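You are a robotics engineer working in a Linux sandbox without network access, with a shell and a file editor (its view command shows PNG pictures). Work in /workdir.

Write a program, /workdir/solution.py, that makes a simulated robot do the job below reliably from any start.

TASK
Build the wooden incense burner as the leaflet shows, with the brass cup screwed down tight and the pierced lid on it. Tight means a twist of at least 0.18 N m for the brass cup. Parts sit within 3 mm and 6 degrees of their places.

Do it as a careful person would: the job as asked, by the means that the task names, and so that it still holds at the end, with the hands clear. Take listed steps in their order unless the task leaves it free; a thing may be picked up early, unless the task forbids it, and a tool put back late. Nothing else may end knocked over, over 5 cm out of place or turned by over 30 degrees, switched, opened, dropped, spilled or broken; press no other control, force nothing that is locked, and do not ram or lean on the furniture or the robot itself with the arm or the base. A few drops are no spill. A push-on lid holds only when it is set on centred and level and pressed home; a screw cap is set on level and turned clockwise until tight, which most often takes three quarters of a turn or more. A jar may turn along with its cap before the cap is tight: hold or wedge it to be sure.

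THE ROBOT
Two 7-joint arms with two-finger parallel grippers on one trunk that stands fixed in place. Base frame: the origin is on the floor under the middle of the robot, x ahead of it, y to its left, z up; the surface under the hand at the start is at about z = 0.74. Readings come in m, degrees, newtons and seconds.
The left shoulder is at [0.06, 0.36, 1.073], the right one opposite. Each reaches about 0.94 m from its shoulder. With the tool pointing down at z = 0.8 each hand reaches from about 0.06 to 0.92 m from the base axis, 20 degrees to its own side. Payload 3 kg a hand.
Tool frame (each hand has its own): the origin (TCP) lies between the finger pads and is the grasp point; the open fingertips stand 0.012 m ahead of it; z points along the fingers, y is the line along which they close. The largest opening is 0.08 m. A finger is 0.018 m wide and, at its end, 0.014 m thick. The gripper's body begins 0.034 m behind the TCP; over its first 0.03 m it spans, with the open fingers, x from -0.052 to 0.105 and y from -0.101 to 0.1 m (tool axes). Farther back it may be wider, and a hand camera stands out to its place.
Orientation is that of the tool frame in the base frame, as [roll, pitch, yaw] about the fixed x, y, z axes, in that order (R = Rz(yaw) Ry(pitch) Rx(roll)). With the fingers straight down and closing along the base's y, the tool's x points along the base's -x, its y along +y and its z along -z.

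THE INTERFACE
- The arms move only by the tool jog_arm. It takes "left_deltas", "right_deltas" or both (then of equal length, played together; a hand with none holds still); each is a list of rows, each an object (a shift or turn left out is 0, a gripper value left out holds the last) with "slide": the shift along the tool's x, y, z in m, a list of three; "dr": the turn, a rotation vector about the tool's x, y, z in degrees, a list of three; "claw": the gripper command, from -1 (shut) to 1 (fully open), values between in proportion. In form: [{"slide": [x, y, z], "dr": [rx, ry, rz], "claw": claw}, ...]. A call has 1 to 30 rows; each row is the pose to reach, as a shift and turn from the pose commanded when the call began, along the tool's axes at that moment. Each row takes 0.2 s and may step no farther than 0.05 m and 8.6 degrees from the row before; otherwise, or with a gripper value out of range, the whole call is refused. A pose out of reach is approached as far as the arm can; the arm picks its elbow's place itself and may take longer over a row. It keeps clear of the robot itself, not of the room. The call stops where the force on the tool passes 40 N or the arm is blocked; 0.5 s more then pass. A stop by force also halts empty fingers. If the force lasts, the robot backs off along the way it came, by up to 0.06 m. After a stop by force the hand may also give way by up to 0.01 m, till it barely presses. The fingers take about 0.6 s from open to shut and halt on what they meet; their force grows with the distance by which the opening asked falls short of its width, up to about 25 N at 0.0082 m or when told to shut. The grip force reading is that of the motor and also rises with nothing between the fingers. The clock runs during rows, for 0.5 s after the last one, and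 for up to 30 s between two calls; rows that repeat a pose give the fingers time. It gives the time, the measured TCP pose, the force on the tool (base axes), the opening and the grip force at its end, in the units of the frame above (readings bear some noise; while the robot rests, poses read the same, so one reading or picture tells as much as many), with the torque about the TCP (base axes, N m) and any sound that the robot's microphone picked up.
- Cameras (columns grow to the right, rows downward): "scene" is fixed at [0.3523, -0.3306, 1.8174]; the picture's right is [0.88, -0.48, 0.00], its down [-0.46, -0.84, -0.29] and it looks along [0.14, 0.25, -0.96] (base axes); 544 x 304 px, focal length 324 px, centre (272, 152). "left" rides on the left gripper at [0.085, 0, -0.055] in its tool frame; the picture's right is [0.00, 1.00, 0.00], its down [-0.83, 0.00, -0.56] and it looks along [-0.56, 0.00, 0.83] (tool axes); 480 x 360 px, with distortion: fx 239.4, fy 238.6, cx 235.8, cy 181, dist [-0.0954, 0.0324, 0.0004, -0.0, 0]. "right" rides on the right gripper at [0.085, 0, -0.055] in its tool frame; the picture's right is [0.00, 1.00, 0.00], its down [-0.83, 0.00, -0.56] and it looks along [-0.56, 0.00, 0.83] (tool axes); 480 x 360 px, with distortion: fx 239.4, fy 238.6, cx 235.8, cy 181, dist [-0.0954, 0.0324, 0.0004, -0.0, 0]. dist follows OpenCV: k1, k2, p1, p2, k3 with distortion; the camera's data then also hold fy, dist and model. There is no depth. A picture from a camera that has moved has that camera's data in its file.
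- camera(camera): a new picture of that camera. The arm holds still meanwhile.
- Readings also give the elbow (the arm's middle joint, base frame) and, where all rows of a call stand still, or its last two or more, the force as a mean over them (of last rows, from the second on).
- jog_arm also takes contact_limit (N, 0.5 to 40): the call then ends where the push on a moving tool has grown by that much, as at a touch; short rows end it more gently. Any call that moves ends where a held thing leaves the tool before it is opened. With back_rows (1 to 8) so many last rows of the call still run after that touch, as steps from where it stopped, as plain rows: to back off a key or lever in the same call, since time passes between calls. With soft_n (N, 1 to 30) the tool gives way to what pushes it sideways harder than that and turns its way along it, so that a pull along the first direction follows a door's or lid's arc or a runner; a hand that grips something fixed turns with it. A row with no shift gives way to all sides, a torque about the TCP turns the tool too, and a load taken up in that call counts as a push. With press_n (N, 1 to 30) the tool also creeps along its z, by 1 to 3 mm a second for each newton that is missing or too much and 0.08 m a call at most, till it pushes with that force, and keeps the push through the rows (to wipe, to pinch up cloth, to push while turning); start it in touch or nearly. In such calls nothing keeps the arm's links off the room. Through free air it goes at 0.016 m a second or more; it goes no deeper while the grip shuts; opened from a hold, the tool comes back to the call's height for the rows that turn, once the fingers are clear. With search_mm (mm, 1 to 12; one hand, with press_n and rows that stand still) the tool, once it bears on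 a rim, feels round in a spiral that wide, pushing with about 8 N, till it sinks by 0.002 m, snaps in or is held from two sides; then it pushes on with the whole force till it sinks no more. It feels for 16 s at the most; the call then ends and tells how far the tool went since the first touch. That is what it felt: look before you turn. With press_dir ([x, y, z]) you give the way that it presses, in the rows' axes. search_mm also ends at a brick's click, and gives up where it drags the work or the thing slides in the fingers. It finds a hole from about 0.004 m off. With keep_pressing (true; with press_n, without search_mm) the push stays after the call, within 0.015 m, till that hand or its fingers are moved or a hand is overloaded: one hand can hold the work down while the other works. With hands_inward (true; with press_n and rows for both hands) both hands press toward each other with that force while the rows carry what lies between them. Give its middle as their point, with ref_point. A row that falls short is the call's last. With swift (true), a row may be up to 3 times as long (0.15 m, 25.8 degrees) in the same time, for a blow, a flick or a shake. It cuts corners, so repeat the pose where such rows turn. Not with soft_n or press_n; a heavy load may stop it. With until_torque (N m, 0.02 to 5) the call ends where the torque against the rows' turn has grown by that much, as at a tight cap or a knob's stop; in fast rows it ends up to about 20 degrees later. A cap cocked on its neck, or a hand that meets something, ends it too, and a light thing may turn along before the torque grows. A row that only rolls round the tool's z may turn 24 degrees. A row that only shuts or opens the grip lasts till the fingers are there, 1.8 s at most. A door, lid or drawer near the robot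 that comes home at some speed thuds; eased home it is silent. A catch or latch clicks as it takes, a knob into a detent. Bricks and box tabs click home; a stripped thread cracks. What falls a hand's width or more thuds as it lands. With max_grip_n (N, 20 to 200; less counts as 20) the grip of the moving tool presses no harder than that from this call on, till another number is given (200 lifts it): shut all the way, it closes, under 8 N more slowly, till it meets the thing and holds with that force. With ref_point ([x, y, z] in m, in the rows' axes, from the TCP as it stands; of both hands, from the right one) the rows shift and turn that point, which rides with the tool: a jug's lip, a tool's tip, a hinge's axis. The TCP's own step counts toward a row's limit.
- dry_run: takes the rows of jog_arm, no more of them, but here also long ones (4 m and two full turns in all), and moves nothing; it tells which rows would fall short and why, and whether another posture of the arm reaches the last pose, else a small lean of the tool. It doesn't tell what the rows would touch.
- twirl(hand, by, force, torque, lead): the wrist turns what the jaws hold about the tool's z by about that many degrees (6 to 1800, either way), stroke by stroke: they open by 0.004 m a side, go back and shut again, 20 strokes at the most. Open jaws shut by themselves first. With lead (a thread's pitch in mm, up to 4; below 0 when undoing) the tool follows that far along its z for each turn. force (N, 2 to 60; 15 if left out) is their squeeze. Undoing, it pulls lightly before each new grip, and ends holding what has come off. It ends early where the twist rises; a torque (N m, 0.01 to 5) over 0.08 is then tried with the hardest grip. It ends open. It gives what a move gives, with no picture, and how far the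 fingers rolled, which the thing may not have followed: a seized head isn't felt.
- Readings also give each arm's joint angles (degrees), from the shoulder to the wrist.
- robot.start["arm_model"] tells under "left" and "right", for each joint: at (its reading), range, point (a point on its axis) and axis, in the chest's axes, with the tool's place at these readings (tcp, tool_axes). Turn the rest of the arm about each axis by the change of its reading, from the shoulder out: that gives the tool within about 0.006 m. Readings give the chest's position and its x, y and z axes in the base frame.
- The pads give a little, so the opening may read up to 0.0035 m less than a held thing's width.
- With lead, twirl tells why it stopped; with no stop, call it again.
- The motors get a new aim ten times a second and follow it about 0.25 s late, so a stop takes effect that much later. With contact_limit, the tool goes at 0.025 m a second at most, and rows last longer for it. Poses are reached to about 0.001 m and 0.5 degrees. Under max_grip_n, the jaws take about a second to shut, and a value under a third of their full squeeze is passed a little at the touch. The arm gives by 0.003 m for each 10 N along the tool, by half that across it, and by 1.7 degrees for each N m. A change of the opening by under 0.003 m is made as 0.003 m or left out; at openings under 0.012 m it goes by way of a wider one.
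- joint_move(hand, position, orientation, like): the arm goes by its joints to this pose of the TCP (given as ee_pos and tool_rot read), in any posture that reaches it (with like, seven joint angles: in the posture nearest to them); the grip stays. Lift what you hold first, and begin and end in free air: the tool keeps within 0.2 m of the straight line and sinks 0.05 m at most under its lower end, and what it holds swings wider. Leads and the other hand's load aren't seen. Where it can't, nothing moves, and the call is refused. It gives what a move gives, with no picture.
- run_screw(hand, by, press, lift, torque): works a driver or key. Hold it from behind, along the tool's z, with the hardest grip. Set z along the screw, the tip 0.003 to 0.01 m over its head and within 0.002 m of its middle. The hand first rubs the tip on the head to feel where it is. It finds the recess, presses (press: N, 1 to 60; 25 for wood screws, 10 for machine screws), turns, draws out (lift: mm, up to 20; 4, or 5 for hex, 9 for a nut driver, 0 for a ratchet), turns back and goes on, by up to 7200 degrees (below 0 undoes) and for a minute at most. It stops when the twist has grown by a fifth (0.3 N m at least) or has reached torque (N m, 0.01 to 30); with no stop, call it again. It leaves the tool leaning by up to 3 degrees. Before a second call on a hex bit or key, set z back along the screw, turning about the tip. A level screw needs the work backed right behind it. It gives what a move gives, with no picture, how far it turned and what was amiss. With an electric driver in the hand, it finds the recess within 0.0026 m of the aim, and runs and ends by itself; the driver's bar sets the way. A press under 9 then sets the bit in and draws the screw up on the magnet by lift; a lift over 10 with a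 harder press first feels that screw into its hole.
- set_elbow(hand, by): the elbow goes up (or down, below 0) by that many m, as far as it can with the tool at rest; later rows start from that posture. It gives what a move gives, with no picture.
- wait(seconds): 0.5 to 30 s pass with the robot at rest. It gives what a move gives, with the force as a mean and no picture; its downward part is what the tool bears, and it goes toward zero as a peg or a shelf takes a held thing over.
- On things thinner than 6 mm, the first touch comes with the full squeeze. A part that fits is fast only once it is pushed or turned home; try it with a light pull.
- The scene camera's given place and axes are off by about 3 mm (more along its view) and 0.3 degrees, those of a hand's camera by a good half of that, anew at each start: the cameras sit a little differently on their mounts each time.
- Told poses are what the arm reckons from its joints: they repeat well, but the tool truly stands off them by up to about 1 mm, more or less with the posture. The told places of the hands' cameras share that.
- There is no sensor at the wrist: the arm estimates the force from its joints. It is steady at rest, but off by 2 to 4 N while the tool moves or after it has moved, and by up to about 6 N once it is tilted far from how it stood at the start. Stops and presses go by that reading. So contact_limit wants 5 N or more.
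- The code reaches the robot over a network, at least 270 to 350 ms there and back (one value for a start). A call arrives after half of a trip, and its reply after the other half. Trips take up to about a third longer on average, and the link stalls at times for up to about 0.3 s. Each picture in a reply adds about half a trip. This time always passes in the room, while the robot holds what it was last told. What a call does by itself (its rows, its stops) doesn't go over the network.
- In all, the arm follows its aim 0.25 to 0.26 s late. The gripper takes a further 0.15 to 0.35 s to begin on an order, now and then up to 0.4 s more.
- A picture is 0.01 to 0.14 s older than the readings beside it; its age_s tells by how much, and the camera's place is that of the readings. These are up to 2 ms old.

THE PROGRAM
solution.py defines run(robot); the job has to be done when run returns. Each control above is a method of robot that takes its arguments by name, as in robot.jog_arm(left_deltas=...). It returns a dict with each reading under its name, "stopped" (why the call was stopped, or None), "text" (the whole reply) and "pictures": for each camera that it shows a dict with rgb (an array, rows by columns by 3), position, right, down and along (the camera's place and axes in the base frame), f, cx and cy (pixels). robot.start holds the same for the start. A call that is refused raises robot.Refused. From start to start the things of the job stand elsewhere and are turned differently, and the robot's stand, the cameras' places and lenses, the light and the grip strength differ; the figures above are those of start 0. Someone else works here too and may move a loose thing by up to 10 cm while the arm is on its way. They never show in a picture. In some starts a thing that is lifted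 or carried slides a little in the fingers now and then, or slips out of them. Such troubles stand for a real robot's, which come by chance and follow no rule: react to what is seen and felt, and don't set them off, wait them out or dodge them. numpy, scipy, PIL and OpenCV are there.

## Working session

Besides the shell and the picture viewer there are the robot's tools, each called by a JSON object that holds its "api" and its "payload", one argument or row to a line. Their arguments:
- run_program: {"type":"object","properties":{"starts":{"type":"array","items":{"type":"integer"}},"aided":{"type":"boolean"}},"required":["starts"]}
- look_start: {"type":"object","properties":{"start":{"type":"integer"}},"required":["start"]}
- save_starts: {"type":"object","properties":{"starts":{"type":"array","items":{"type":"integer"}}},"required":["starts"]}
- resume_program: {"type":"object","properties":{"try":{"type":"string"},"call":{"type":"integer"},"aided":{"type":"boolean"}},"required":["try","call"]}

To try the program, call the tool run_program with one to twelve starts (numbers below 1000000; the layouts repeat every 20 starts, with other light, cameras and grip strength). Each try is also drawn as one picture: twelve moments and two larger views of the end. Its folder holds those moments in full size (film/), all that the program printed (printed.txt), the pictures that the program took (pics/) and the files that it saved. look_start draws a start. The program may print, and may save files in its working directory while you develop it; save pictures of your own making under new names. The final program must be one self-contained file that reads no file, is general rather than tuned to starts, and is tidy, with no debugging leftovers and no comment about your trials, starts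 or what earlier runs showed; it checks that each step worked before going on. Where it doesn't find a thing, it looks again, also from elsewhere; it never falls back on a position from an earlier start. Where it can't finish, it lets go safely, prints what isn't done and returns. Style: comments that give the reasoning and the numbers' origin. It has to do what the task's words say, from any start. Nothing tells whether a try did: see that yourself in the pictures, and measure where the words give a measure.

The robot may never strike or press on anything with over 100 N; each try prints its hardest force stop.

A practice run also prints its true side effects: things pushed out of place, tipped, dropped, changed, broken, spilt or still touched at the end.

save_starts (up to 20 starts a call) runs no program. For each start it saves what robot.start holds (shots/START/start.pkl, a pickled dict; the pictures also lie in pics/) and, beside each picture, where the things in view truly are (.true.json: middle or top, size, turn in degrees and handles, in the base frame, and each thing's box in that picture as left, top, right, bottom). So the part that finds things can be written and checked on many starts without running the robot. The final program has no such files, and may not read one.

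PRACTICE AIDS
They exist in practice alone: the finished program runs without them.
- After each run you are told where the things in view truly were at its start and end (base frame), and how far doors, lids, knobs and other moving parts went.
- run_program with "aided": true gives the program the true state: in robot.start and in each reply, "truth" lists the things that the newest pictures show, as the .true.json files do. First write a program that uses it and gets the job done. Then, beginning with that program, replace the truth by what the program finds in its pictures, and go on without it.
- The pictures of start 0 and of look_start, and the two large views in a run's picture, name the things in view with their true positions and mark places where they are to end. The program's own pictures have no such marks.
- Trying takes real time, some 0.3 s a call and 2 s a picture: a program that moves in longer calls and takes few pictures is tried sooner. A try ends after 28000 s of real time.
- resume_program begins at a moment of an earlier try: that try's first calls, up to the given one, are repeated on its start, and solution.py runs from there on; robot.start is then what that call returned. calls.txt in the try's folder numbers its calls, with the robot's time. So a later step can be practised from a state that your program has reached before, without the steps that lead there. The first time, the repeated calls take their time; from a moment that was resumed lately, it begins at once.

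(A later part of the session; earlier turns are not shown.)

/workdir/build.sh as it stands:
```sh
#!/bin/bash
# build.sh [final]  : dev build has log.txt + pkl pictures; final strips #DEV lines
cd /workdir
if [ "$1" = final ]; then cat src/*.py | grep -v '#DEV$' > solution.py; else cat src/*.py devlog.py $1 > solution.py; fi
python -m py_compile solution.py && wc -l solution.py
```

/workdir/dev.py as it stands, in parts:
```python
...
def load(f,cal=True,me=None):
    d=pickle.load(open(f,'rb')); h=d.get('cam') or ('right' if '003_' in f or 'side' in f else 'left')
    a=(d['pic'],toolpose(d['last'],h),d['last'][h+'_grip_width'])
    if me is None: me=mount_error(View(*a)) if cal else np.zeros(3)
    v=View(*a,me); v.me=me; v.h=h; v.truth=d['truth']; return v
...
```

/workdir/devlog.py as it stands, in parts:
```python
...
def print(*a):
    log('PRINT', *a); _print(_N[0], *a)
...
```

```bash
cd /workdir/runs && ls 018_start42 | head -80 | tr '\n' ' ' && sed -n 1,60p 018_start42/log.txt | cut -c1-260 && cat 018_start42/printed.txt | head -20 && sed -n 40,70p 018_start42/calls.txt | cut -c1-200
```

```text
000l.pkl 000r.pkl 003r.pkl 005r.pkl 009l.pkl 012l.pkl 019l.pkl 021l.pkl 023l.pkl 025l.pkl 027l.pkl 030l.pkl 034l.pkl 037l.pkl 044l.pkl 046l.pkl 048l.pkl 051l.pkl 055l.pkl 058l.pkl 066l.pkl 071l.pkl 073l.pkl 075l.pkl 077l.pkl 080r.pkl 082r.pkl 084r.pkl 086r.pkl 088r.pkl 091r.pkl 093r.pkl 095r.pkl 097r.pkl 099r.pkl 102l.pkl 104l.pkl 106l.pkl 108l.pkl calls.txt film film.png log.txt pics printed.txt solution.py 3 table None burner(641.0 1.1 737.7 y-20.0 t0.1)s0.86 crown(387.4 -8.3 740.0 y8.8 t0.1)s0.81 lid(626.2 -383.5 739.7 y14.7 t0.0)s0.81 cup(638.4 -240.0 739.1 y0.7 t0.0)s0.67 racked []
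5 table None burner(641.7 0.3 737.3 y-20.0 t0.0)s0.86 crown(387.4 -8.8 740.3 y8.8 t0.0)s0.80 rack(627.9 261.1 736.9 y80.9 t0.0)s0.59 lid(626.9 -384.3 739.2 y14.3 t0.0)s0.88 cup(638.7 -240.4 739.2 y-22.7 t0.0)s0.67 racked [0.45, 0.52, 0.49, 0.72]
7 choose -8.7 17 (617.8 193.4 808.8 y-44.1 t0.0) 9
9 table rack rack(628.2 261.2 739.7 y81.1 t0.1)s0.91 burner(641.9 -1.2 738.9 y-20.0 t0.1)s0.89 crown lid cup racked [0.68, 0.74, 0.75, 0.81]
12 close pillar (618.2 192.2 755.8 y81.4 t0.4)s0.72
15 grip pillar 0.016
17 choose -5.4 36 (658.7 -37.2 841.2 y-42.5 t0.3) 6
19 held pillar (657.9 -36.8 896.2 y-42.7 t0.3)s0.73 (0.6 0.3 55.8 y0.0 t0.6)
19 table burner rack burner(641.4 1.3 740.4 y-20.0 t0.2)s0.88 crown lid cup(639.2 -240.9 738.3 y-24.1 t0.0)s0.75 racked [0.74, 0.75, 0.81]
21 held pillar (658.4 -35.4 802.3 y-42.7 t0.3)s0.66 (0.8 0.2 55.5 y0.0 t0.6)
21 compare (641.5 1.1 741.1 y-19.9 t0.1)s0.70 off [ 0.1 -0.7 15.2]
23 held pillar (658.0 -33.5 801.9 y-42.8 t0.3)s0.69 (0.9 0.5 55.6 y0.1 t0.6)
23 compare (641.8 1.4 740.8 y-20.0 t0.1)s0.70 off [-0.6  1.1 15.2]
25 held pillar (658.6 -34.9 801.7 y-42.8 t0.3)s0.65 (0.6 0.5 55.2 y0.1 t0.6)
25 compare (641.6 1.4 741.0 y-19.9 t0.1)s0.72 off [ 0.3 -0.4 14.7]
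26 push [2.6, 0.1, 3.6] None
27 held pillar (658.8 -35.2 786.6 y-42.8 t0.4)s0.73 (1.4 0.4 55.3 y0.1 t0.8)
27 compare (641.5 1.4 740.9 y-19.9 t0.0)s0.76 off [ 0.4 -0.7 -0.3]
30 sits pillar (641.3 1.7 741.3 y-19.9 t0.2)s0.74 (658.5 -34.5 786.4 y-20.3 t0.3)s0.71 off [ 0.6 -0.4 -1. ]
31 choose -8.8 13 (625.3 238.2 811.8 y-43.9 t0.4) 9
34 table rack rack(628.0 261.4 739.4 y81.0 t0.1)s0.88 burner(641.5 -1.2 738.9 y-20.2 t0.1)s0.82 crown lid cup racked [0.67, 0.73, 0.74]
37 close pillar (625.3 237.9 755.6 y81.5 t0.4)s0.75
40 grip pillar 0.016
42 choose -3.5 -14 (677.5 16.2 840.8 y-87.7 t0.4) 6
44 held pillar (678.3 15.8 896.5 y-87.5 t0.4)s0.70 (-0.1 0.1 54.8 y0.0 t0.7)
44 table burner rack burner(641.3 1.0 740.6 y-20.1 t0.1)s0.86 crown lid cup racked [0.73, 0.74]
46 held pillar (677.6 18.0 801.0 y-87.5 t0.6)s0.76 (0.4 0.1 54.9 y0.0 t0.9)
46 compare (641.3 0.9 740.7 y-20.1 t0.1)s0.76 off [ 0.2  0.3 14.4]
47 push [0.9, 2.5, 6.5] None
48 held pillar (677.9 17.4 786.9 y-87.5 t0.5)s0.71 (0.4 -0.2 54.7 y0.0 t0.8)
48 compare (641.3 0.8 740.8 y-20.0 t0.3)s0.79 off [ 0.6 -0.4  0.3]
51 sits pillar (641.3 0.9 740.9 y-20.2 t0.1)s0.82 (677.5 17.7 787.2 y-20.3 t0.1)s0.74 off [0.3 0.4 0.2]
52 choose -8.4 9 (632.3 283.8 811.4 y-43.5 t0.4) 9
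55 table rack rack(628.0 261.1 739.7 y81.1 t0.1)s0.88 burner crown lid cup racked [0.74, 0.72]
58 close pillar (632.3 283.4 755.8 y81.6 t0.5)s0.73
61 grip pillar 0.016
62   >> jog_arm stopped in row 9 (left hand): the held thing left the tool; the commanded pose is now the measured one
62 PRINT Trying again: the pillar slipped out of the fingers.
63   >> jog_arm heard: thud, thud
64 choose -19.2 4 (639.6 329.1 811.5 y-43.8 t0.2) 9
66 table rack burner crown lid cup racked []
66 PRINT Trying again: the pillar isn't where it was.
71 table None burner(641.7 -1.7 737.4 y-19.9 t0.1)s0.86 crown lid cup racked []
73 table None burner crown lid cup racked []
75 table None burner crown(388.0 -8.0 740.3 y8.9 t0.2)s0.80 lid cup racked []
77 table None crown(388.2 -7.9 740.8 y8.8 t0.0)s0.85 burner(641.5 0.6 739.2 y-20.0 t0.0)s0.70 lid cup racked []
80 table None crown(387.0 -8.6 740.2 y8.8 t0.0)s0.80 burner(641.2 0.4 737.5 y-20.0 t0.1)s0.75 lid cup racked []
82 table None crown(387.5 -9.1 739.1 y8.8 t0.0)s0.80 burner lid cup racked []
84 table None crown(387.6 -8.3 738.5 y8.8 t0.1)s0.82 burner lid cup racked []
86 table None crown burner lid(626.7 -383.3 739.8 y-8.6 t0.0)s0.80 cup(638.8 -240.4 739.1 y-22.0 t0.0)s0.66 racked []
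88 table None crown burner(641.0 0.7 738.3 y-19.9 t0.1)s0.80 lid(626.3 -383.8 739.8 y-8.0 t0.0)s0.86 cup(638.4 -240.1 739.5 y44.1 t0.0)s0.67 racked []
88 PRINT Trying again: the pillar is nowhere to be seen.
91 table None crown(387.5 -8.5 739.7 y8.8 t0.1)s0.83 burner(640.9 0.6 738.1 y-20.0 t0.1)s0.81 lid(626.4 -383.7 739.5 y-9.5 t0.0)s0.84 cup(638.4 -240.0 739.2 y-4.8 t0.0)s0.70 racked []
93 table None crown(387.4 -8.9 740.2 y8.8 t0.0)s0.81 burner(641.6 0.2 737.2 y-20.1 t0.0)s0.77 lid cup racked []
95 table None crown(387.6 -9.0 738.9 y8.8 t0.0)s0.79 burner lid cup racked []
97 table None crown(387.9 -8.0 738.3 y-261.1 t0.1)s0.82 burner lid cup(639.4 -240.1 738.1 y-12.1 t0.0)s0.72 racked []
99 table None crown burner lid(626.7 -383.0 740.0 y2.4 t0.0)s0.86 cup(638.7 -240.2 739.3 y-12.3 t0.0)s0.66 racked []
102 table None crown(388.1 -7.7 741.0 y-261.1 t0.0)s0.85 burner(641.4 0.9 739.7 y-20.1 t0.1)s0.72 lid cup(639.4 -240.4 738.2 y-8.5 t0.0)s0.68 racked []
104 table None crown(387.9 -8.1 740.2 y-261.1 t0.1)s0.80 burner(641.6 0.6 739.5 y-19.8 t0.1)s0.75 lid cup(637.9 -239.7 740.1 y-0.2 t0.0)s0.71 racked []
106 table None crown(388.0 -9.1 739.9 y9.0 t0.1)s0.81 burner lid cup racked []
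62 Trying again: the pillar slipped out of the fingers.
66 Trying again: the pillar isn't where it was.
88 Trying again: the pillar is nowhere to be seen.
108 Trying again: the pillar is nowhere to be seen.
110 Not done: pillar put on, pillar put on, crown put on, cup put on, cup screwed tight, lid put on.
40 66.7 s jog_arm
41 69.6 s jog_arm
42 70.0 s dry_run
43 73.3 s jog_arm
44 73.7 s camera
45 80.3 s jog_arm
46 80.8 s camera
47 83.8 s jog_arm
48 84.2 s camera
49 86.3 s jog_arm
50 88.1 s jog_arm
51 88.5 s camera
52 89.2 s dry_run
53 91.5 s jog_arm
54 94.6 s jog_arm
55 95.0 s camera
56 97.1 s jog_arm
57 100.2 s jog_arm
58 100.5 s camera
59 101.8 s jog_arm
60 103.9 s jog_arm
61 105.5 s jog_arm
62 108.0 s jog_arm
63 110.3 s jog_arm
64 110.7 s dry_run
65 112.6 s jog_arm
66 113.0 s camera
67 115.4 s jog_arm
68 117.5 s jog_arm
69 119.6 s jog_arm
70 122.1 s jog_arm
```

View /workdir/runs/018_start42/film.png

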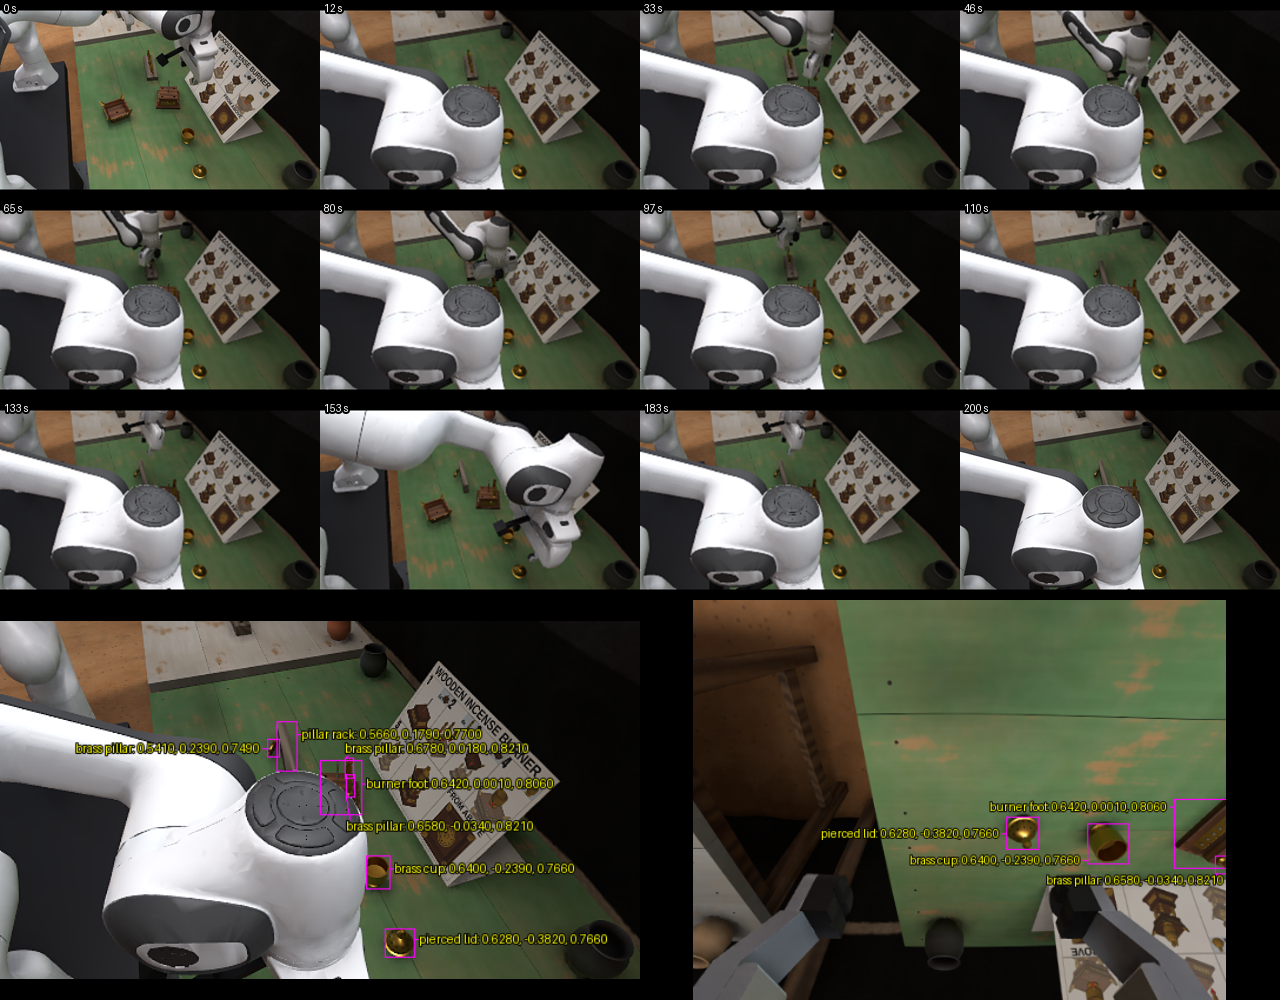

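```bash
cd /workdir/runs && ls 018_start42/film; grep -n "grip pillar" -A3 018_start44/log.txt | cut -c1-220 | head -40; echo; sed -n 1,45p 018_start46/log.txt | cut -c1-220
```

```text
00_0s.png
01_12s.png
02_33s.png
03_46s.png
04_65s.png
05_80s.png
06_97s.png
07_110s.png
08_133s.png
09_153s.png
10_183s.png
11_200s.png
6:15 grip pillar 0.0157
7-17 choose -6.4 25 (664.3 54.6 841.9 y-46.5 t0.2) 6
8-19 held pillar (663.7 54.7 896.4 y-46.6 t0.6)s0.75 (0.7 0.0 56.3 y-0.0 t0.6)
9-19 table burner rack burner(626.8 71.4 740.3 y21.1 t0.1)s0.87 crown(648.0 -152.8 739.6 y6.9 t0.1)s0.83 lid cup racked [0.79, 0.86, 0.87]
--
21:38 grip pillar 0.0156
22-40 choose -5.7 -16 (611.6 34.3 841.5 y-91.5 t0.2) 6
23-42 held pillar (611.8 34.9 895.9 y-91.6 t0.3)s0.76 (0.6 -0.1 55.8 y0.0 t0.2)
24-42 table burner rack crown burner(626.7 72.3 740.6 y21.1 t0.1)s0.83 lid(399.6 -92.4 738.6 y-3.1 t0.0)s0.94 cup racked [0.77, 0.84]
--
34:59 grip pillar 0.0156
35-60   >> jog_arm stopped in row 8 (left hand): the held thing left the tool; the commanded pose is now the measured one
36-60 PRINT Trying again: the pillar slipped out of the fingers.
37-62 choose -19.8 21 (532.7 339.3 810.5 y-26.3 t0.5) 9
--
40:70 grip pillar 0.0157
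41-72 choose -5.3 22 (643.4 106.9 842.4 y-46.5 t0.5) 6
42-74 held pillar (644.0 107.1 896.2 y-46.4 t0.6)s0.66 (0.5 0.6 55.8 y0.0 t0.9)
43-74 table burner rack burner(627.0 71.1 740.1 y21.0 t0.1)s0.87 crown(648.1 -153.0 739.7 y-263.1 t0.1)s0.84 lid cup racked [0.86]
--
53:91 grip pillar 0.0155
54-93 choose -7.2 26 (591.4 88.3 842.3 y-46.6 t0.5) 6
55-95 held pillar (590.9 87.6 895.8 y-46.6 t0.5)s0.73 (-0.5 -0.4 55.6 y-0.0 t0.4)
56-95 table burner rack crown(648.5 -154.0 739.0 y-263.3 t0.1)s0.85 burner(627.0 70.8 740.0 y21.0 t0.2)s0.81 lid(400.4 -93.7 739.3 y-1.3 t0.0)s1.00 cup racked []

3 table None burner(490.7 130.2 737.9 y-20.6 t0.1)s0.93 crown(579.6 -109.2 740.2 y46.1 t0.0)s0.85 lid(435.7 -281.3 739.9 y12.1 t0.0)s0.87 cup(755.9 -148.2 738.6 y15.7 t0.0)s0.74 racked []
5 table None burner(490.2 129.4 739.3 y69.3 t0.1)s0.87 crown(579.0 -108.9 740.2 y46.0 t0.1)s0.85 rack(644.2 335.8 738.3 y88.5 t0.0)s0.53 lid(435.0 -281.2 739.5 y7.8 t0.0)s0.87 cup(755.5 -148.7 739.1 y12.4 t0.0)s0.76 rack
7 choose -9.1 17 (643.0 267.2 810.2 y-36.6 t0.0) 9
9 table rack rack(641.8 333.1 740.3 y88.8 t0.2)s0.89 burner crown lid cup racked [0.73, 0.66, 0.67, 0.7]
12 close pillar (642.6 262.3 755.1 y88.7 t1.0)s0.69
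15 grip pillar 0.0157
17 choose -7.1 33 (506.3 93.2 841.1 y-43.2 t0.2) 6
19 held pillar (505.6 94.3 895.2 y-43.1 t3.0)s0.61 (1.5 -0.4 56.1 y-0.2 t3.2)
19 table burner rack crown burner(488.9 128.5 740.4 y69.3 t0.1)s0.83 lid cup racked [0.66, 0.67, 0.7]
21 held pillar (505.5 93.3 801.4 y-43.1 t0.5)s0.63 (1.9 0.1 55.5 y-0.2 t3.4)
21 compare (488.5 128.7 740.7 y69.4 t0.1)s0.68 off [ 0.7  0.6 14.7]
23 held pillar (504.4 92.6 802.7 y-43.0 t0.4)s0.65 (2.0 0.2 55.5 y-0.2 t3.4)
23 compare (489.0 128.7 740.8 y69.3 t0.1)s0.69 off [-0.9 -0.  15.9]
25 held pillar (505.1 92.0 801.2 y-43.0 t0.4)s0.65 (2.3 0.1 55.4 y-0.2 t3.3)
25 compare (488.6 128.7 740.8 y69.3 t0.1)s0.68 off [ 0.2 -0.7 14.4]
27 held pillar (505.6 93.5 802.4 y-43.0 t0.4)s0.65 (2.1 -0.1 55.5 y-0.3 t3.3)
27 compare (488.7 128.7 741.0 y69.3 t0.1)s0.68 off [ 0.6  0.8 15.3]
29 held pillar (505.2 92.6 801.9 y-43.0 t0.3)s0.64 (1.9 -0.2 55.4 y-0.3 t3.3)
29 compare (488.8 128.7 740.9 y69.4 t0.1)s0.69 off [ 0.1 -0.1 15. ]
30 push [3.2, -1.0, 4.2] None
31 held pillar (505.8 92.0 785.7 y-43.0 t0.5)s0.61 (1.7 0.2 55.7 y-0.3 t3.1)
31 compare (488.6 128.9 740.7 y69.3 t0.0)s0.73 off [ 0.8 -0.8 -1. ]
34 sits pillar (485.9 130.6 741.4 y69.8 t0.2)s0.75 (503.2 90.1 787.6 y69.7 t0.3)s0.05 off [ 0.8 -4.7  0.1]
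37 sits pillar (486.1 130.2 740.7 y69.7 t0.2)s0.75 (502.5 88.9 786.7 y69.7 t0.1)s0.10 off [-0.3 -5.3  0. ]
39 sits pillar (485.8 130.5 740.2 y69.6 t0.1)s0.83 (505.5 91.0 786.2 y69.7 t0.1)s0.12 off [ 3.2 -3.5  0.1]
39 PRINT Trying again: the pillar didn't stay in its seat.
41 choose -8.7 14 (642.0 310.1 812.1 y-36.0 t0.1) 9
43 table rack crown rack(641.7 333.4 739.9 y88.7 t0.1)s0.84 burner lid cup racked [0.67, 0.65, 0.71]
46 close pillar (642.3 309.6 755.2 y88.5 t0.4)s0.68
49 grip pillar 0.0157
51 choose -7.2 -12 (502.1 94.2 841.8 y-87.9 t0.1) 6
53 held pillar (501.3 95.2 880.1 y-88.2 t0.6)s0.70 (0.6 -0.3 70.9 y0.3 t0.3)
53 table burner crown rack burner(485.8 130.8 740.0 y69.7 t0.1)s0.82 lid cup racked [0.65, 0.71]
55 choose -19.7 33 (502.5 94.4 856.9 y-42.8 t0.4) 6
57 held pillar (502.6 95.2 895.5 y-43.1 t0.3)s0.74 (0.9 -0.4 71.0 y-0.0 t0.5)
57 table burner crown burner(486.1 130.3 740.2 y-20.3 t0.1)s0.84 rack lid cup racked [0.65, 0.71]
58 choose -17.8 79 (450.6 113.9 857.3 y2.2 t0.4) 6
60 held pillar (450.3 114.1 889.3 y2.2 t1.3)s0.76 (0.5 -0.4 77.6 y-0.1 t1.6)
60 table burner rack burner(486.3 130.1 740.4 y69.8 t0.1)s0.78 crown(579.6 -110.6 739.1 y46.1 t0.1)s0.71 lid cup racked [0.65, 0.71]
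62 choose -19.7 33 (501.8 95.6 864.0 y-42.7 t1.6) 6
64 held pillar (502.6 94.6 897.5 y-42.7 t0.9)s0.83 (0.9 -0.5 75.6 y0.1 t0.6)
64 table burner burner(485.9 130.3 740.5 y-20.4 t0.1)s0.86 rack crown lid cup racked [0.65, 0.71]
64 PRINT Trying again: the burner isn't where it was.
65 choose -19.7 33 (502.9 94.4 862.0 y-42.9 t0.5) 6
67 held pillar (502.9 94.4 895.4 y-42.9 t0.2)s0.81 (1.2 -0.1 76.4 y-0.0 t0.7)
```

```bash
cd /workdir && ls runs/018_start46/pics | head -70 | tr '\n' ' '; cat mont.py; sed -n 45,90p runs/018_start46/log.txt | cut -c1-200; sed -n 28,36p runs/018_start46/calls.txt
```

```text
000_left.json 000_left.png 000_right.json 000_right.png 000_scene.json 000_scene.png 003_right.json 003_right.png 006_right.json 006_right.png 011_left.json 011_left.png 015_left.json 015_left.png 024_left.json 024_left.png 027_left.json 027_left.png 029_left.json 029_left.png 031_left.json 031_left.png 034_left.json 034_left.png 036_left.json 036_left.png 039_left.json 039_left.png 042_left.json 042_left.png 046_left.json 046_left.png 048_left.json 048_left.png 053_left.json 053_left.png 057_left.json 057_left.png 066_left.json 066_left.png 071_left.json 071_left.png 074_left.json 074_left.png 079_left.json 079_left.png 083_left.json 083_left.png 086_left.json 086_left.png 088_left.json 088_left.png 090_left.json 090_left.png 096_left.json 096_left.png 100_left.json 100_left.png 103_left.json 103_left.png 105_left.json 105_left.png 107_left.json 107_left.png 109_left.json 109_left.png 112_left.json 112_left.png 114_left.json 114_left.png import sys,pickle,cv2,numpy as np
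# mont.py out cols scale files...
out,cols,sc=sys.argv[1],int(sys.argv[2]),float(sys.argv[3])
ims=[]
for f in sys.argv[4:]:
    if f.endswith('pkl'): im=pickle.load(open(f,'rb'))['pic']['rgb'][:,:,::-1]
    else: im=cv2.imread(f)
    if im.shape[0]==360 and im.shape[1]==480: im=im[::-1,::-1]
    im=cv2.resize(np.ascontiguousarray(im),None,fx=sc,fy=sc,interpolation=cv2.INTER_CUBIC)
    cv2.putText(im,f.split('/')[-1][:-4],(5,15),0,0.5,(0,255,255),1)
    ims.append(im)
H=max(i.shape[0] for i in ims);W=max(i.shape[1] for i in ims)
ims=[cv2.copyMakeBorder(i,0,H-i.shape[0],0,W-i.shape[1],0) for i in ims]
while len(ims)%cols: ims.append(ims[0]*0)
cv2.imwrite(out,np.vstack([np.hstack(ims[i:i+cols]) for i in range(0,len(ims),cols)]))
67 held pillar (502.9 94.4 895.4 y-42.9 t0.2)s0.81 (1.2 -0.1 76.4 y-0.0 t0.7)
67 table burner burner(486.1 130.4 740.2 y-20.3 t0.1)s0.87 rack crown lid cup racked [0.65, 0.71]
69 held pillar (505.2 92.0 800.2 y-43.0 t1.3)s0.74 (-1.7 -0.5 77.3 y-0.0 t0.7)
69 compare (485.8 130.5 741.3 y-20.2 t0.1)s0.66 off [ 2.8 -2.6 12.9]
71 held pillar (502.7 94.9 801.5 y-42.8 t0.5)s0.73 (-1.8 -0.1 77.3 y-0.1 t0.7)
71 compare (485.9 130.7 740.7 y-20.3 t0.0)s0.63 off [ 0.3  0.1 14.7]
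72 push [2.0, -1.0, 1.1] stopped in row 8 (left hand): the force on the tool changed by as much as was asked; the commanded pose now lies on the row's line, as far along as the tool got
73 held pillar (501.9 95.2 794.2 y-42.7 t1.8)s0.74 (0.6 -0.7 77.4 y-0.2 t1.4)
73 compare (485.6 130.5 741.1 y-20.2 t0.1)s0.66 off [-0.3  0.6  7. ]
73 PRINT Trying again: the pillar didn't go home.
76 choose -19.7 33 (501.3 95.7 864.6 y-42.7 t1.5) 6
78 held pillar (501.6 95.7 895.2 y-43.0 t2.7)s0.77 (1.6 -0.5 78.7 y0.3 t4.0)
78 table burner burner(486.1 130.2 740.1 y69.6 t0.1)s0.85 rack crown lid cup racked [0.65, 0.71]
79 choose -18.1 72 (518.5 146.5 864.7 y2.1 t3.9) 6
81 held pillar (520.7 146.6 897.5 y2.4 t0.6)s0.83 (3.2 -0.8 77.3 y-0.1 t3.4)
81 table burner burner(486.1 130.1 740.2 y69.7 t0.1)s0.85 rack(643.2 333.8 738.2 y88.6 t0.2)s0.81 crown(578.6 -110.6 739.5 y46.2 t0.2)s0.74 lid cup racked [0.46]
83 held pillar (522.1 147.1 801.0 y2.2 t0.3)s0.74 (3.9 0.4 77.5 y-0.1 t3.6)
83 compare (486.0 130.7 740.5 y69.5 t0.3)s0.72 off [-0.2 -0.1 14.6]
85 held pillar (525.2 147.1 801.0 y1.9 t2.1)s0.76 (0.2 -0.3 77.6 y0.1 t1.3)
85 compare (486.1 130.6 740.5 y69.6 t0.2)s0.72 off [ 2.9 -0.  14.6]
87 held pillar (522.3 145.0 801.4 y1.9 t0.4)s0.79 (-0.1 -0.3 77.3 y0.1 t1.1)
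87 compare (486.1 130.3 740.7 y69.5 t0.3)s0.71 off [-0.1 -1.7 14.9]
89 held pillar (520.9 146.5 802.1 y1.9 t0.3)s0.73 (0.4 -0.8 77.3 y0.1 t1.4)
89 compare (486.2 130.3 740.4 y69.6 t0.2)s0.69 off [-1.5 -0.3 15.9]
91 held pillar (521.8 146.2 800.9 y1.9 t0.3)s0.73 (0.6 -0.4 77.4 y0.1 t1.3)
91 compare (486.1 130.3 740.2 y69.5 t0.3)s0.69 off [-0.6 -0.7 14.8]
92 push [0.6, -0.6, 1.2] stopped in row 8 (left hand): the force on the tool changed by as much as was asked; the commanded pose now lies on the row's line, as far along as the tool got
93 held pillar (521.2 146.4 794.6 y1.9 t1.2)s0.74 (1.8 -0.3 77.0 y0.1 t2.2)
93 compare (486.2 130.3 740.1 y69.5 t0.3)s0.73 off [-1.3 -0.4  8.7]
93 PRINT Trying again: the pillar didn't go home.
96 PRINT Not done: pillar put on, pillar put on, pillar put on, pillar put on, crown put on, cup put on, cup screwed tight, lid put on.
28 41.9 s jog_arm
29 42.2 s camera
30 45.3 s jog_arm
31 45.7 s camera
32 47.8 s jog_arm
33 49.7 s jog_arm
34 50.0 s camera
35 52.7 s jog_arm
36 54.1 s jog_arm
```

```bash
cd /workdir && cat > crop.py <<'E'
import sys,pickle,cv2,numpy as np
# crop.py out cols scale x0 y0 x1 y1 files...  (in flipped image coordinates)
out,cols,sc=sys.argv[1],int(sys.argv[2]),float(sys.argv[3]); x0,y0,x1,y1=map(int,sys.argv[4:8])
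ims=[]
for f in sys.argv[8:]:
    im=pickle.load(open(f,'rb'))['pic']['rgb'][:,:,::-1] if f.endswith('pkl') else cv2.imread(f)
    if im.shape[:2]==(360,480): im=im[::-1,::-1]
    im=cv2.resize(np.ascontiguousarray(im[y0:y1,x0:x1]),None,fx=sc,fy=sc,interpolation=cv2.INTER_CUBIC)
    cv2.putText(im,f.split('/')[-1][:-4],(5,15),0,0.5,(0,255,255),1); ims.append(im)
while len(ims)%cols: ims.append(ims[0]*0)
cv2.imwrite(out,np.vstack([np.hstack(ims[i:i+cols]) for i in range(0,len(ims),cols)]))
E
R=runs/018_start46; python crop.py v/a.png 3 2 130 100 350 330 $R/012l.pkl $R/029l.pkl $R/031l.pkl $R/034l.pkl $R/053l.pkl $R/073l.pkl
```

```text
(no output)
```

View /workdir/v/a.png

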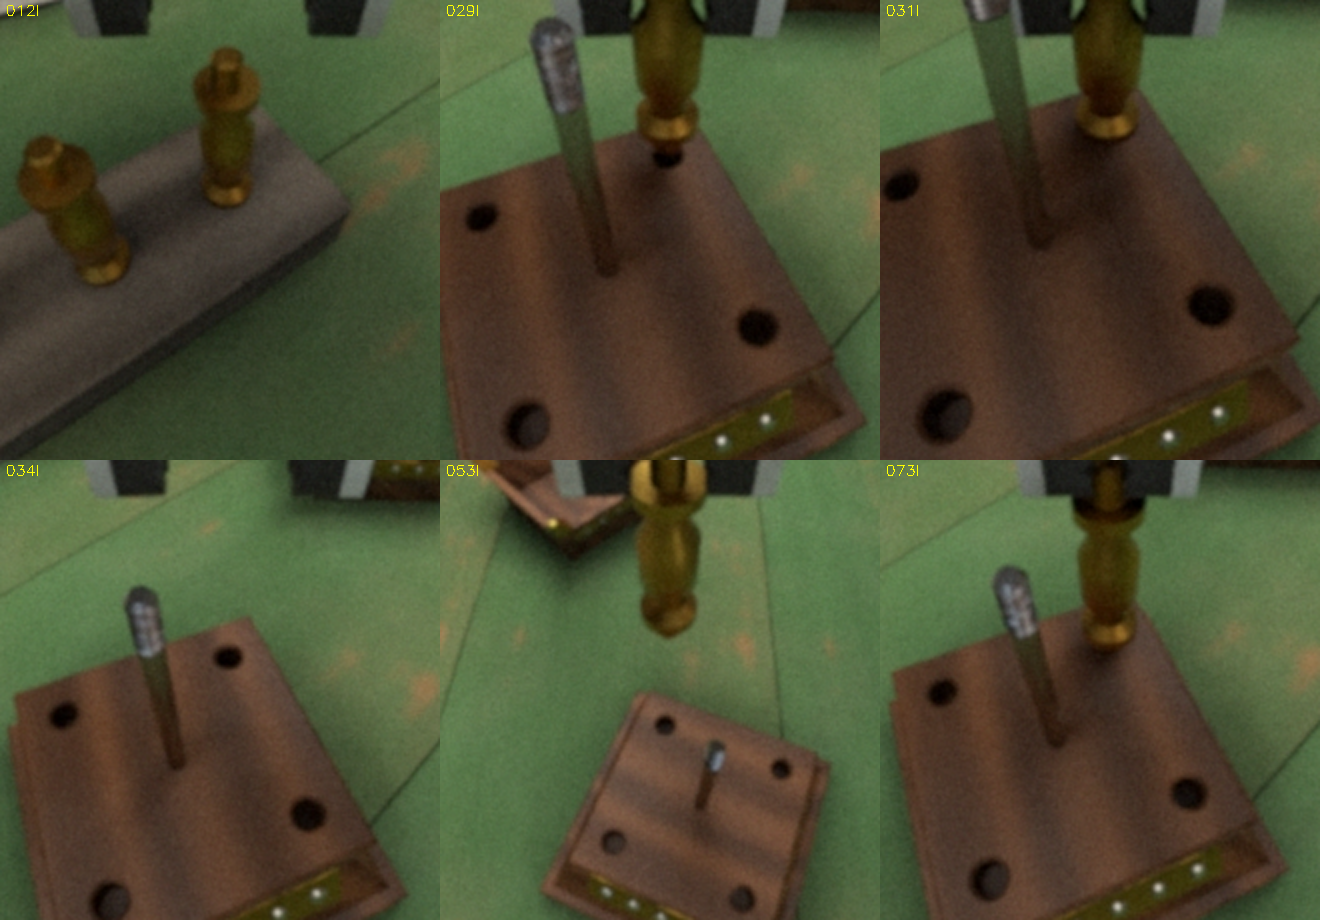

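```bash
cd /workdir && cat > x1.py <<'E'

def show(tag, r):
    print(tag, r['time_s'], r['left_ee_pos'], r['left_tool_rot'], 'F', r['left_wrist_force'], r['left_moment'], 'w', r['left_grip_width'], r['left_grip_force'], [l for l in r['text'].split('\n') if l.startswith(('heard','stopped'))])
    for t in r.get('truth') or []:
        if 'pillar' in t['name'] or 'foot' in t['name']: print('    ', {k: v for k, v in t.items() if k not in ('box','boxes')})
def run(robot):
    show('start', robot.start)
    show('cam', robot.camera(camera='left'))
    show('wait', robot.wait(seconds=1))
    r = robot.jog_arm(left_deltas=[{'claw': 0.0267/0.04-1}]); show('open', r)
    show('cam', robot.camera(camera='left'))
    r = robot.jog_arm(left_deltas=[{'slide': [0,0,-0.008*k]} for k in range(1,6)]); show('up', r)
    show('cam', robot.camera(camera='left'))
E
./build.sh x1.py
```

```text
1297 solution.py
```

{"api": "resume_program", "payload": {
  "try": "018_start46",
  "call": 31,
  "aided": true
}}

```text
start 46: the program crashed; ended at 47 s after 1 calls; force stops 0; side effects: burner pillar is still touched; picture: runs/019_start46/film.png
truly, at the start (base frame, m): burner foot middle [0.489, 0.129, 0.806], turned 159.0 degrees; brass pillar middle [0.643, 0.403, 0.791], turned -91.0 degrees; brass pillar middle [0.642, 0.357, 0.791], turned -91.0 degrees; brass pillar middle [0.641, 0.311, 0.791], turned -91.0 degrees; brass pillar middle [0.64, 0.265, 0.791], turned -91.0 degrees; burner crown middle [0.578, -0.109, 0.77], turned 136.0 degrees; pierced lid middle [0.434, -0.281, 0.766], turned 33.0 degrees; brass cup middle [0.753, -0.148, 0.766], turned -170.0 degrees; pillar rack middle [0.642, 0.334, 0.753], turned -91.0 degrees; leaflet middle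 [0.869, 0.149, 0.873], turned -104.0 degrees
truly, at the end (base frame, m): burner foot middle [0.489, 0.129, 0.806], turned 159.0 degrees; brass pillar middle [0.643, 0.403, 0.791], turned -91.0 degrees; brass pillar middle [0.642, 0.357, 0.791], turned -91.0 degrees; brass pillar middle [0.641, 0.311, 0.791], turned -91.0 degrees; brass pillar middle [0.504, 0.094, 0.821], turned -93.0 degrees; burner crown middle [0.578, -0.109, 0.77], turned 136.0 degrees; pierced lid middle [0.434, -0.281, 0.766], turned 33.0 degrees; brass cup middle [0.753, -0.148, 0.766], turned -170.0 degrees; pillar rack middle [0.642, 0.334, 0.753], turned -91.0 degrees; leaflet middle [0.869, 0.149, 0.873], turned -104.0 degrees
0 start 45.7 [0.5048, 0.0934, 0.8414] [-179.8, 3.6, 136.7] F [3.4, -0.9, 4.0] [0.01, 0.08, 0.21] w 0.0156 32.9 []
0      {'name': 'burner foot', 'centre': [0.489, 0.129, 0.806], 'size': [0.116, 0.116, 0.131], 'yaw': 159.0, 'tilt': 0, 'foot_top_z': [0.74, 0.871]}
0      {'name': 'brass pillar', 'centre': [0.643, 0.403, 0.791], 'size': [0.017, 0.017, 0.07], 'yaw': -91.0, 'tilt': 0, 'foot_top_z': [0.756, 0.826]}
0      {'name': 'brass pillar', 'centre': [0.642, 0.357, 0.791], 'size': [0.017, 0.017, 0.07], 'yaw': -91.0, 'tilt': 0, 'foot_top_z': [0.756, 0.826]}
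0      {'name': 'brass pillar', 'centre': [0.641, 0.311, 0.791], 'size': [0.017, 0.017, 0.07], 'yaw': -91.0, 'tilt': 0, 'foot_top_z': [0.756, 0.826]}
0      {'name': 'brass pillar', 'centre': [0.504, 0.094, 0.821], 'size': [0.017, 0.017, 0.07], 'yaw': -93.0, 'tilt': 3, 'foot_top_z': [0.786, 0.857]}
0      {'name': 'pillar rack', 'centre': [0.642, 0.334, 0.753], 'size': [0.2, 0.06, 0.026], 'yaw': -91.0, 'tilt': 0, 'foot_top_z': [0.74, 0.766]}
Traceback (most recent call last):
  File "solution.py", line 1292, in run
    show('cam', robot.camera(camera='left'))
    ~~~~^^^^^^^^^^^^^^^^^^^^^^^^^^^^^^^^^^^^
  File "solution.py", line 1287, in show
    print(tag, r['time_s'], r['left_ee_pos'], r['left_tool_rot'], 'F', r['left_wrist_force'], r['left_moment'], 'w', r['left_grip_width'], r['left_grip_force'], [l for l in r['text'].split('\n') if l.startswith(('heard','stopped'))])
               ~^^^^^^^^^^
KeyError: 'time_s'
```

```bash
cd /workdir && cat > xs.py <<'E'

def show(tag, r, h='left', near=None):
    if 'time_s' in r: print(tag, r['time_s'], r[h+'_ee_pos'], r[h+'_tool_rot'], 'F', r[h+'_wrist_force'], r[h+'_moment'], 'w', r[h+'_grip_width'], r[h+'_grip_force'], [l[:90] for l in r['text'].split('\n') if l.startswith(('heard','stopped'))])
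    for t in r.get('truth') or []:
        if near is not None and np.linalg.norm(np.subtract(t['centre'][:2], near)) < 0.1: print('    ', tag, t['name'], t['centre'], t['yaw'], t['tilt'])
E
cat xs.py - > x1.py <<'E'
def run(robot):
    N=(.5,.1)
    r = robot.jog_arm(left_deltas=[{'claw': 0.0267/0.04-1}]); show('open', r)
    show('cam', robot.camera(camera='left'), near=N)
    r = robot.jog_arm(left_deltas=[{'slide': [0,0,-0.008*k]} for k in range(1,6)]); show('up', r)
    show('cam', robot.camera(camera='left'), near=N)
E
./build.sh x1.py
```

```text
1295 solution.py
```

{"api": "resume_program", "payload": {
  "try": "018_start46",
  "call": 31,
  "aided": true
}}

```text
start 46: the program ran to its end; ended at 51 s after 4 calls; force stops 0; side effects: none; picture: runs/020_start46/film.png
truly, at the start (base frame, m): burner foot middle [0.489, 0.129, 0.806], turned 159.0 degrees; brass pillar middle [0.643, 0.403, 0.791], turned -91.0 degrees; brass pillar middle [0.642, 0.357, 0.791], turned -91.0 degrees; brass pillar middle [0.641, 0.311, 0.791], turned -91.0 degrees; brass pillar middle [0.64, 0.265, 0.791], turned -91.0 degrees; burner crown middle [0.578, -0.109, 0.77], turned 136.0 degrees; pierced lid middle [0.434, -0.281, 0.766], turned 33.0 degrees; brass cup middle [0.753, -0.148, 0.766], turned -170.0 degrees; pillar rack middle [0.642, 0.334, 0.753], turned -91.0 degrees; leaflet middle [0.869, 0.149, 0.873], turned -104.0 degrees
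truly, at the end (base frame, m): burner foot middle [0.483, 0.138, 0.806], turned 155.0 degrees; brass pillar middle [0.643, 0.403, 0.791], turned -91.0 degrees; brass pillar middle [0.642, 0.357, 0.791], turned -91.0 degrees; brass pillar middle [0.641, 0.311, 0.791], turned -91.0 degrees; brass pillar middle [0.582, -0.016, 0.749], turned -118.0 degrees; burner crown middle [0.578, -0.11, 0.77], turned 137.0 degrees; pierced lid middle [0.434, -0.281, 0.766], turned 33.0 degrees; brass cup middle [0.753, -0.148, 0.766], turned -170.0 degrees; pillar rack middle [0.642, 0.334, 0.753], turned -91.0 degrees; leaflet middle [0.869, 0.149, 0.873], turned -104.0 degrees
0 open 47.7 [0.5047, 0.0932, 0.8413] [-179.8, 3.4, 136.7] F [2.3, -0.2, 0.1] [0.0, 0.07, 0.23] w 0.0266 0.1 ['heard: thud']
0      cam burner foot [0.483, 0.138, 0.806] 155.0 0
0 up 50.1 [0.5027, 0.0949, 0.8792] [-179.8, 3.4, 136.8] F [0.2, 1.2, -0.6] [-0.15, -0.04, 0.18] w 0.0266 0.1 []
0      cam burner foot [0.483, 0.138, 0.806] 155.0 0
```

```bash
cd /workdir && cat xs.py - > x1.py <<'E'
def run(robot):
    N=(.5,.1)
    r = robot.jog_arm(left_deltas=[{'slide': [0,0,-0.003]}]); show('up', r)
    show('cam', robot.camera(camera='left'), near=N)
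    r = robot.jog_arm(left_deltas=[{'claw': 0.0267/0.04-1}]); show('open', r)
    show('cam', robot.camera(camera='left'), near=N)
E
./build.sh x1.py
```

```text
1295 solution.py
```

{"api": "resume_program", "payload": {
  "try": "018_start46",
  "call": 31,
  "aided": true
}}

```text
start 46: the program ran to its end; ended at 50 s after 4 calls; force stops 0; side effects: none; picture: runs/021_start46/film.png
truly, at the start (base frame, m): burner foot middle [0.489, 0.129, 0.806], turned 159.0 degrees; brass pillar middle [0.643, 0.403, 0.791], turned -91.0 degrees; brass pillar middle [0.642, 0.357, 0.791], turned -91.0 degrees; brass pillar middle [0.641, 0.311, 0.791], turned -91.0 degrees; brass pillar middle [0.64, 0.265, 0.791], turned -91.0 degrees; burner crown middle [0.578, -0.109, 0.77], turned 136.0 degrees; pierced lid middle [0.434, -0.281, 0.766], turned 33.0 degrees; brass cup middle [0.753, -0.148, 0.766], turned -170.0 degrees; pillar rack middle [0.642, 0.334, 0.753], turned -91.0 degrees; leaflet middle [0.869, 0.149, 0.873], turned -104.0 degrees
truly, at the end (base frame, m): burner foot middle [0.486, 0.13, 0.806], turned 158.0 degrees; brass pillar middle [0.643, 0.403, 0.791], turned -91.0 degrees; brass pillar middle [0.642, 0.357, 0.791], turned -91.0 degrees; brass pillar middle [0.641, 0.311, 0.791], turned -91.0 degrees; brass pillar middle [0.679, -0.016, 0.749], turned -123.0 degrees; burner crown middle [0.578, -0.109, 0.77], turned 136.0 degrees; pierced lid middle [0.434, -0.281, 0.766], turned 33.0 degrees; brass cup middle [0.753, -0.148, 0.766], turned -170.0 degrees; pillar rack middle [0.642, 0.334, 0.753], turned -91.0 degrees; leaflet middle [0.869, 0.149, 0.873], turned -104.0 degrees
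0 up 46.9 [0.5036, 0.094, 0.8418] [-179.8, 3.4, 136.7] F [2.9, -0.2, -0.7] [0.0, 0.13, 0.18] w 0.0156 32.7 []
0      cam burner foot [0.489, 0.129, 0.806] 159.0 0
0      cam brass pillar [0.503, 0.095, 0.822] -93.0 4
0 open 49.0 [0.5039, 0.094, 0.8422] [-179.8, 3.4, 136.7] F [2.7, 0.1, 0.3] [0.04, 0.15, 0.17] w 0.0266 0.1 ['heard: thud']
0      cam burner foot [0.486, 0.13, 0.806] 158.0 0
```

```bash
cd /workdir && cat xs.py - > x1.py <<'E'
def run(robot):
    N=(.5,.1)
    def go(tag, **k):
        r = robot.jog_arm(**k); show(tag, r); show('cam', robot.camera(camera='left'), near=N); return r
    go('up', left_deltas=[{'slide': [0,0,-0.003]},{'slide': [0,0,-0.007]}])
    go('open', left_deltas=[{'claw': 0.0267/0.04-1}])
E
./build.sh x1.py
```

```text
1295 solution.py
```

{"api": "resume_program", "payload": {
  "try": "018_start46",
  "call": 31,
  "aided": true
}}

```text
start 46: the program ran to its end; ended at 50 s after 4 calls; force stops 0; side effects: none; picture: runs/022_start46/film.png
truly, at the start (base frame, m): burner foot middle [0.489, 0.129, 0.806], turned 159.0 degrees; brass pillar middle [0.643, 0.403, 0.791], turned -91.0 degrees; brass pillar middle [0.642, 0.357, 0.791], turned -91.0 degrees; brass pillar middle [0.641, 0.311, 0.791], turned -91.0 degrees; brass pillar middle [0.64, 0.265, 0.791], turned -91.0 degrees; burner crown middle [0.578, -0.109, 0.77], turned 136.0 degrees; pierced lid middle [0.434, -0.281, 0.766], turned 33.0 degrees; brass cup middle [0.753, -0.148, 0.766], turned -170.0 degrees; pillar rack middle [0.642, 0.334, 0.753], turned -91.0 degrees; leaflet middle [0.869, 0.149, 0.873], turned -104.0 degrees
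truly, at the end (base frame, m): burner foot middle [0.48, 0.131, 0.806], turned 156.0 degrees; brass pillar middle [0.643, 0.403, 0.791], turned -91.0 degrees; brass pillar middle [0.642, 0.357, 0.791], turned -91.0 degrees; brass pillar middle [0.641, 0.311, 0.791], turned -91.0 degrees; brass pillar middle [0.661, 0.039, 0.749], turned -15.0 degrees; burner crown middle [0.578, -0.109, 0.77], turned 136.0 degrees; pierced lid middle [0.434, -0.281, 0.766], turned 33.0 degrees; brass cup middle [0.753, -0.148, 0.766], turned -170.0 degrees; pillar rack middle [0.642, 0.334, 0.753], turned -91.0 degrees; leaflet middle [0.869, 0.149, 0.873], turned -104.0 degrees
0 up 47.1 [0.5035, 0.0941, 0.8459] [-179.8, 3.3, 136.7] F [2.4, -0.3, -0.7] [0.1, 0.16, 0.12] w 0.0156 32.7 []
0      cam burner foot [0.489, 0.129, 0.806] 159.0 0
0      cam brass pillar [0.503, 0.095, 0.827] -93.0 4
0 open 49.1 [0.5037, 0.0938, 0.8466] [-179.8, 3.4, 136.7] F [1.8, -1.1, -0.5] [0.16, 0.09, 0.12] w 0.0266 0.0 ['heard: thud']
0      cam burner foot [0.48, 0.131, 0.806] 156.0 0
```

```bash
cd /workdir && cat xs.py - > x1.py <<'E'
def run(robot):
    N=(.5,.1); O=0.0267/0.04-1
    def go(tag, cam=True, **k):
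        r = robot.jog_arm(**k); show(tag, r)
        if cam: show('cam', robot.camera(camera='left'), near=N)
        return r
    go('up', False, left_deltas=[{'slide': [0,0,-0.002]}])
    go('untilt', left_deltas=[{'dr': [0,3.4,0]}], ref_point=[0,0,0.05])
    r = go('open', left_deltas=[{'claw': O}])
    if 'thud' in r['text']: return
    for kind, v in (('t',1),('t',-1),('s',.001),('s',-.001),('t',2),('t',-2),('s',.002),('s',-.002),('t',3),('t',-3),('t',4),('t',-4)):
        go('grip', False, left_deltas=[{'claw': -1}])
        row = lambda v: {'dr': [0,v,0]} if kind=='t' else {'slide':[v,0,0]}
        go(f'{kind}{v}', left_deltas=[row(v)], ref_point=[0,0,0.05])
        r = go('open', left_deltas=[{'claw': O}])
        if 'thud' in r['text']: return
        if kind=='t': go('back', False, left_deltas=[row(-v)], ref_point=[0,0,0.05])
E
./build.sh x1.py
```

```text
1306 solution.py
```

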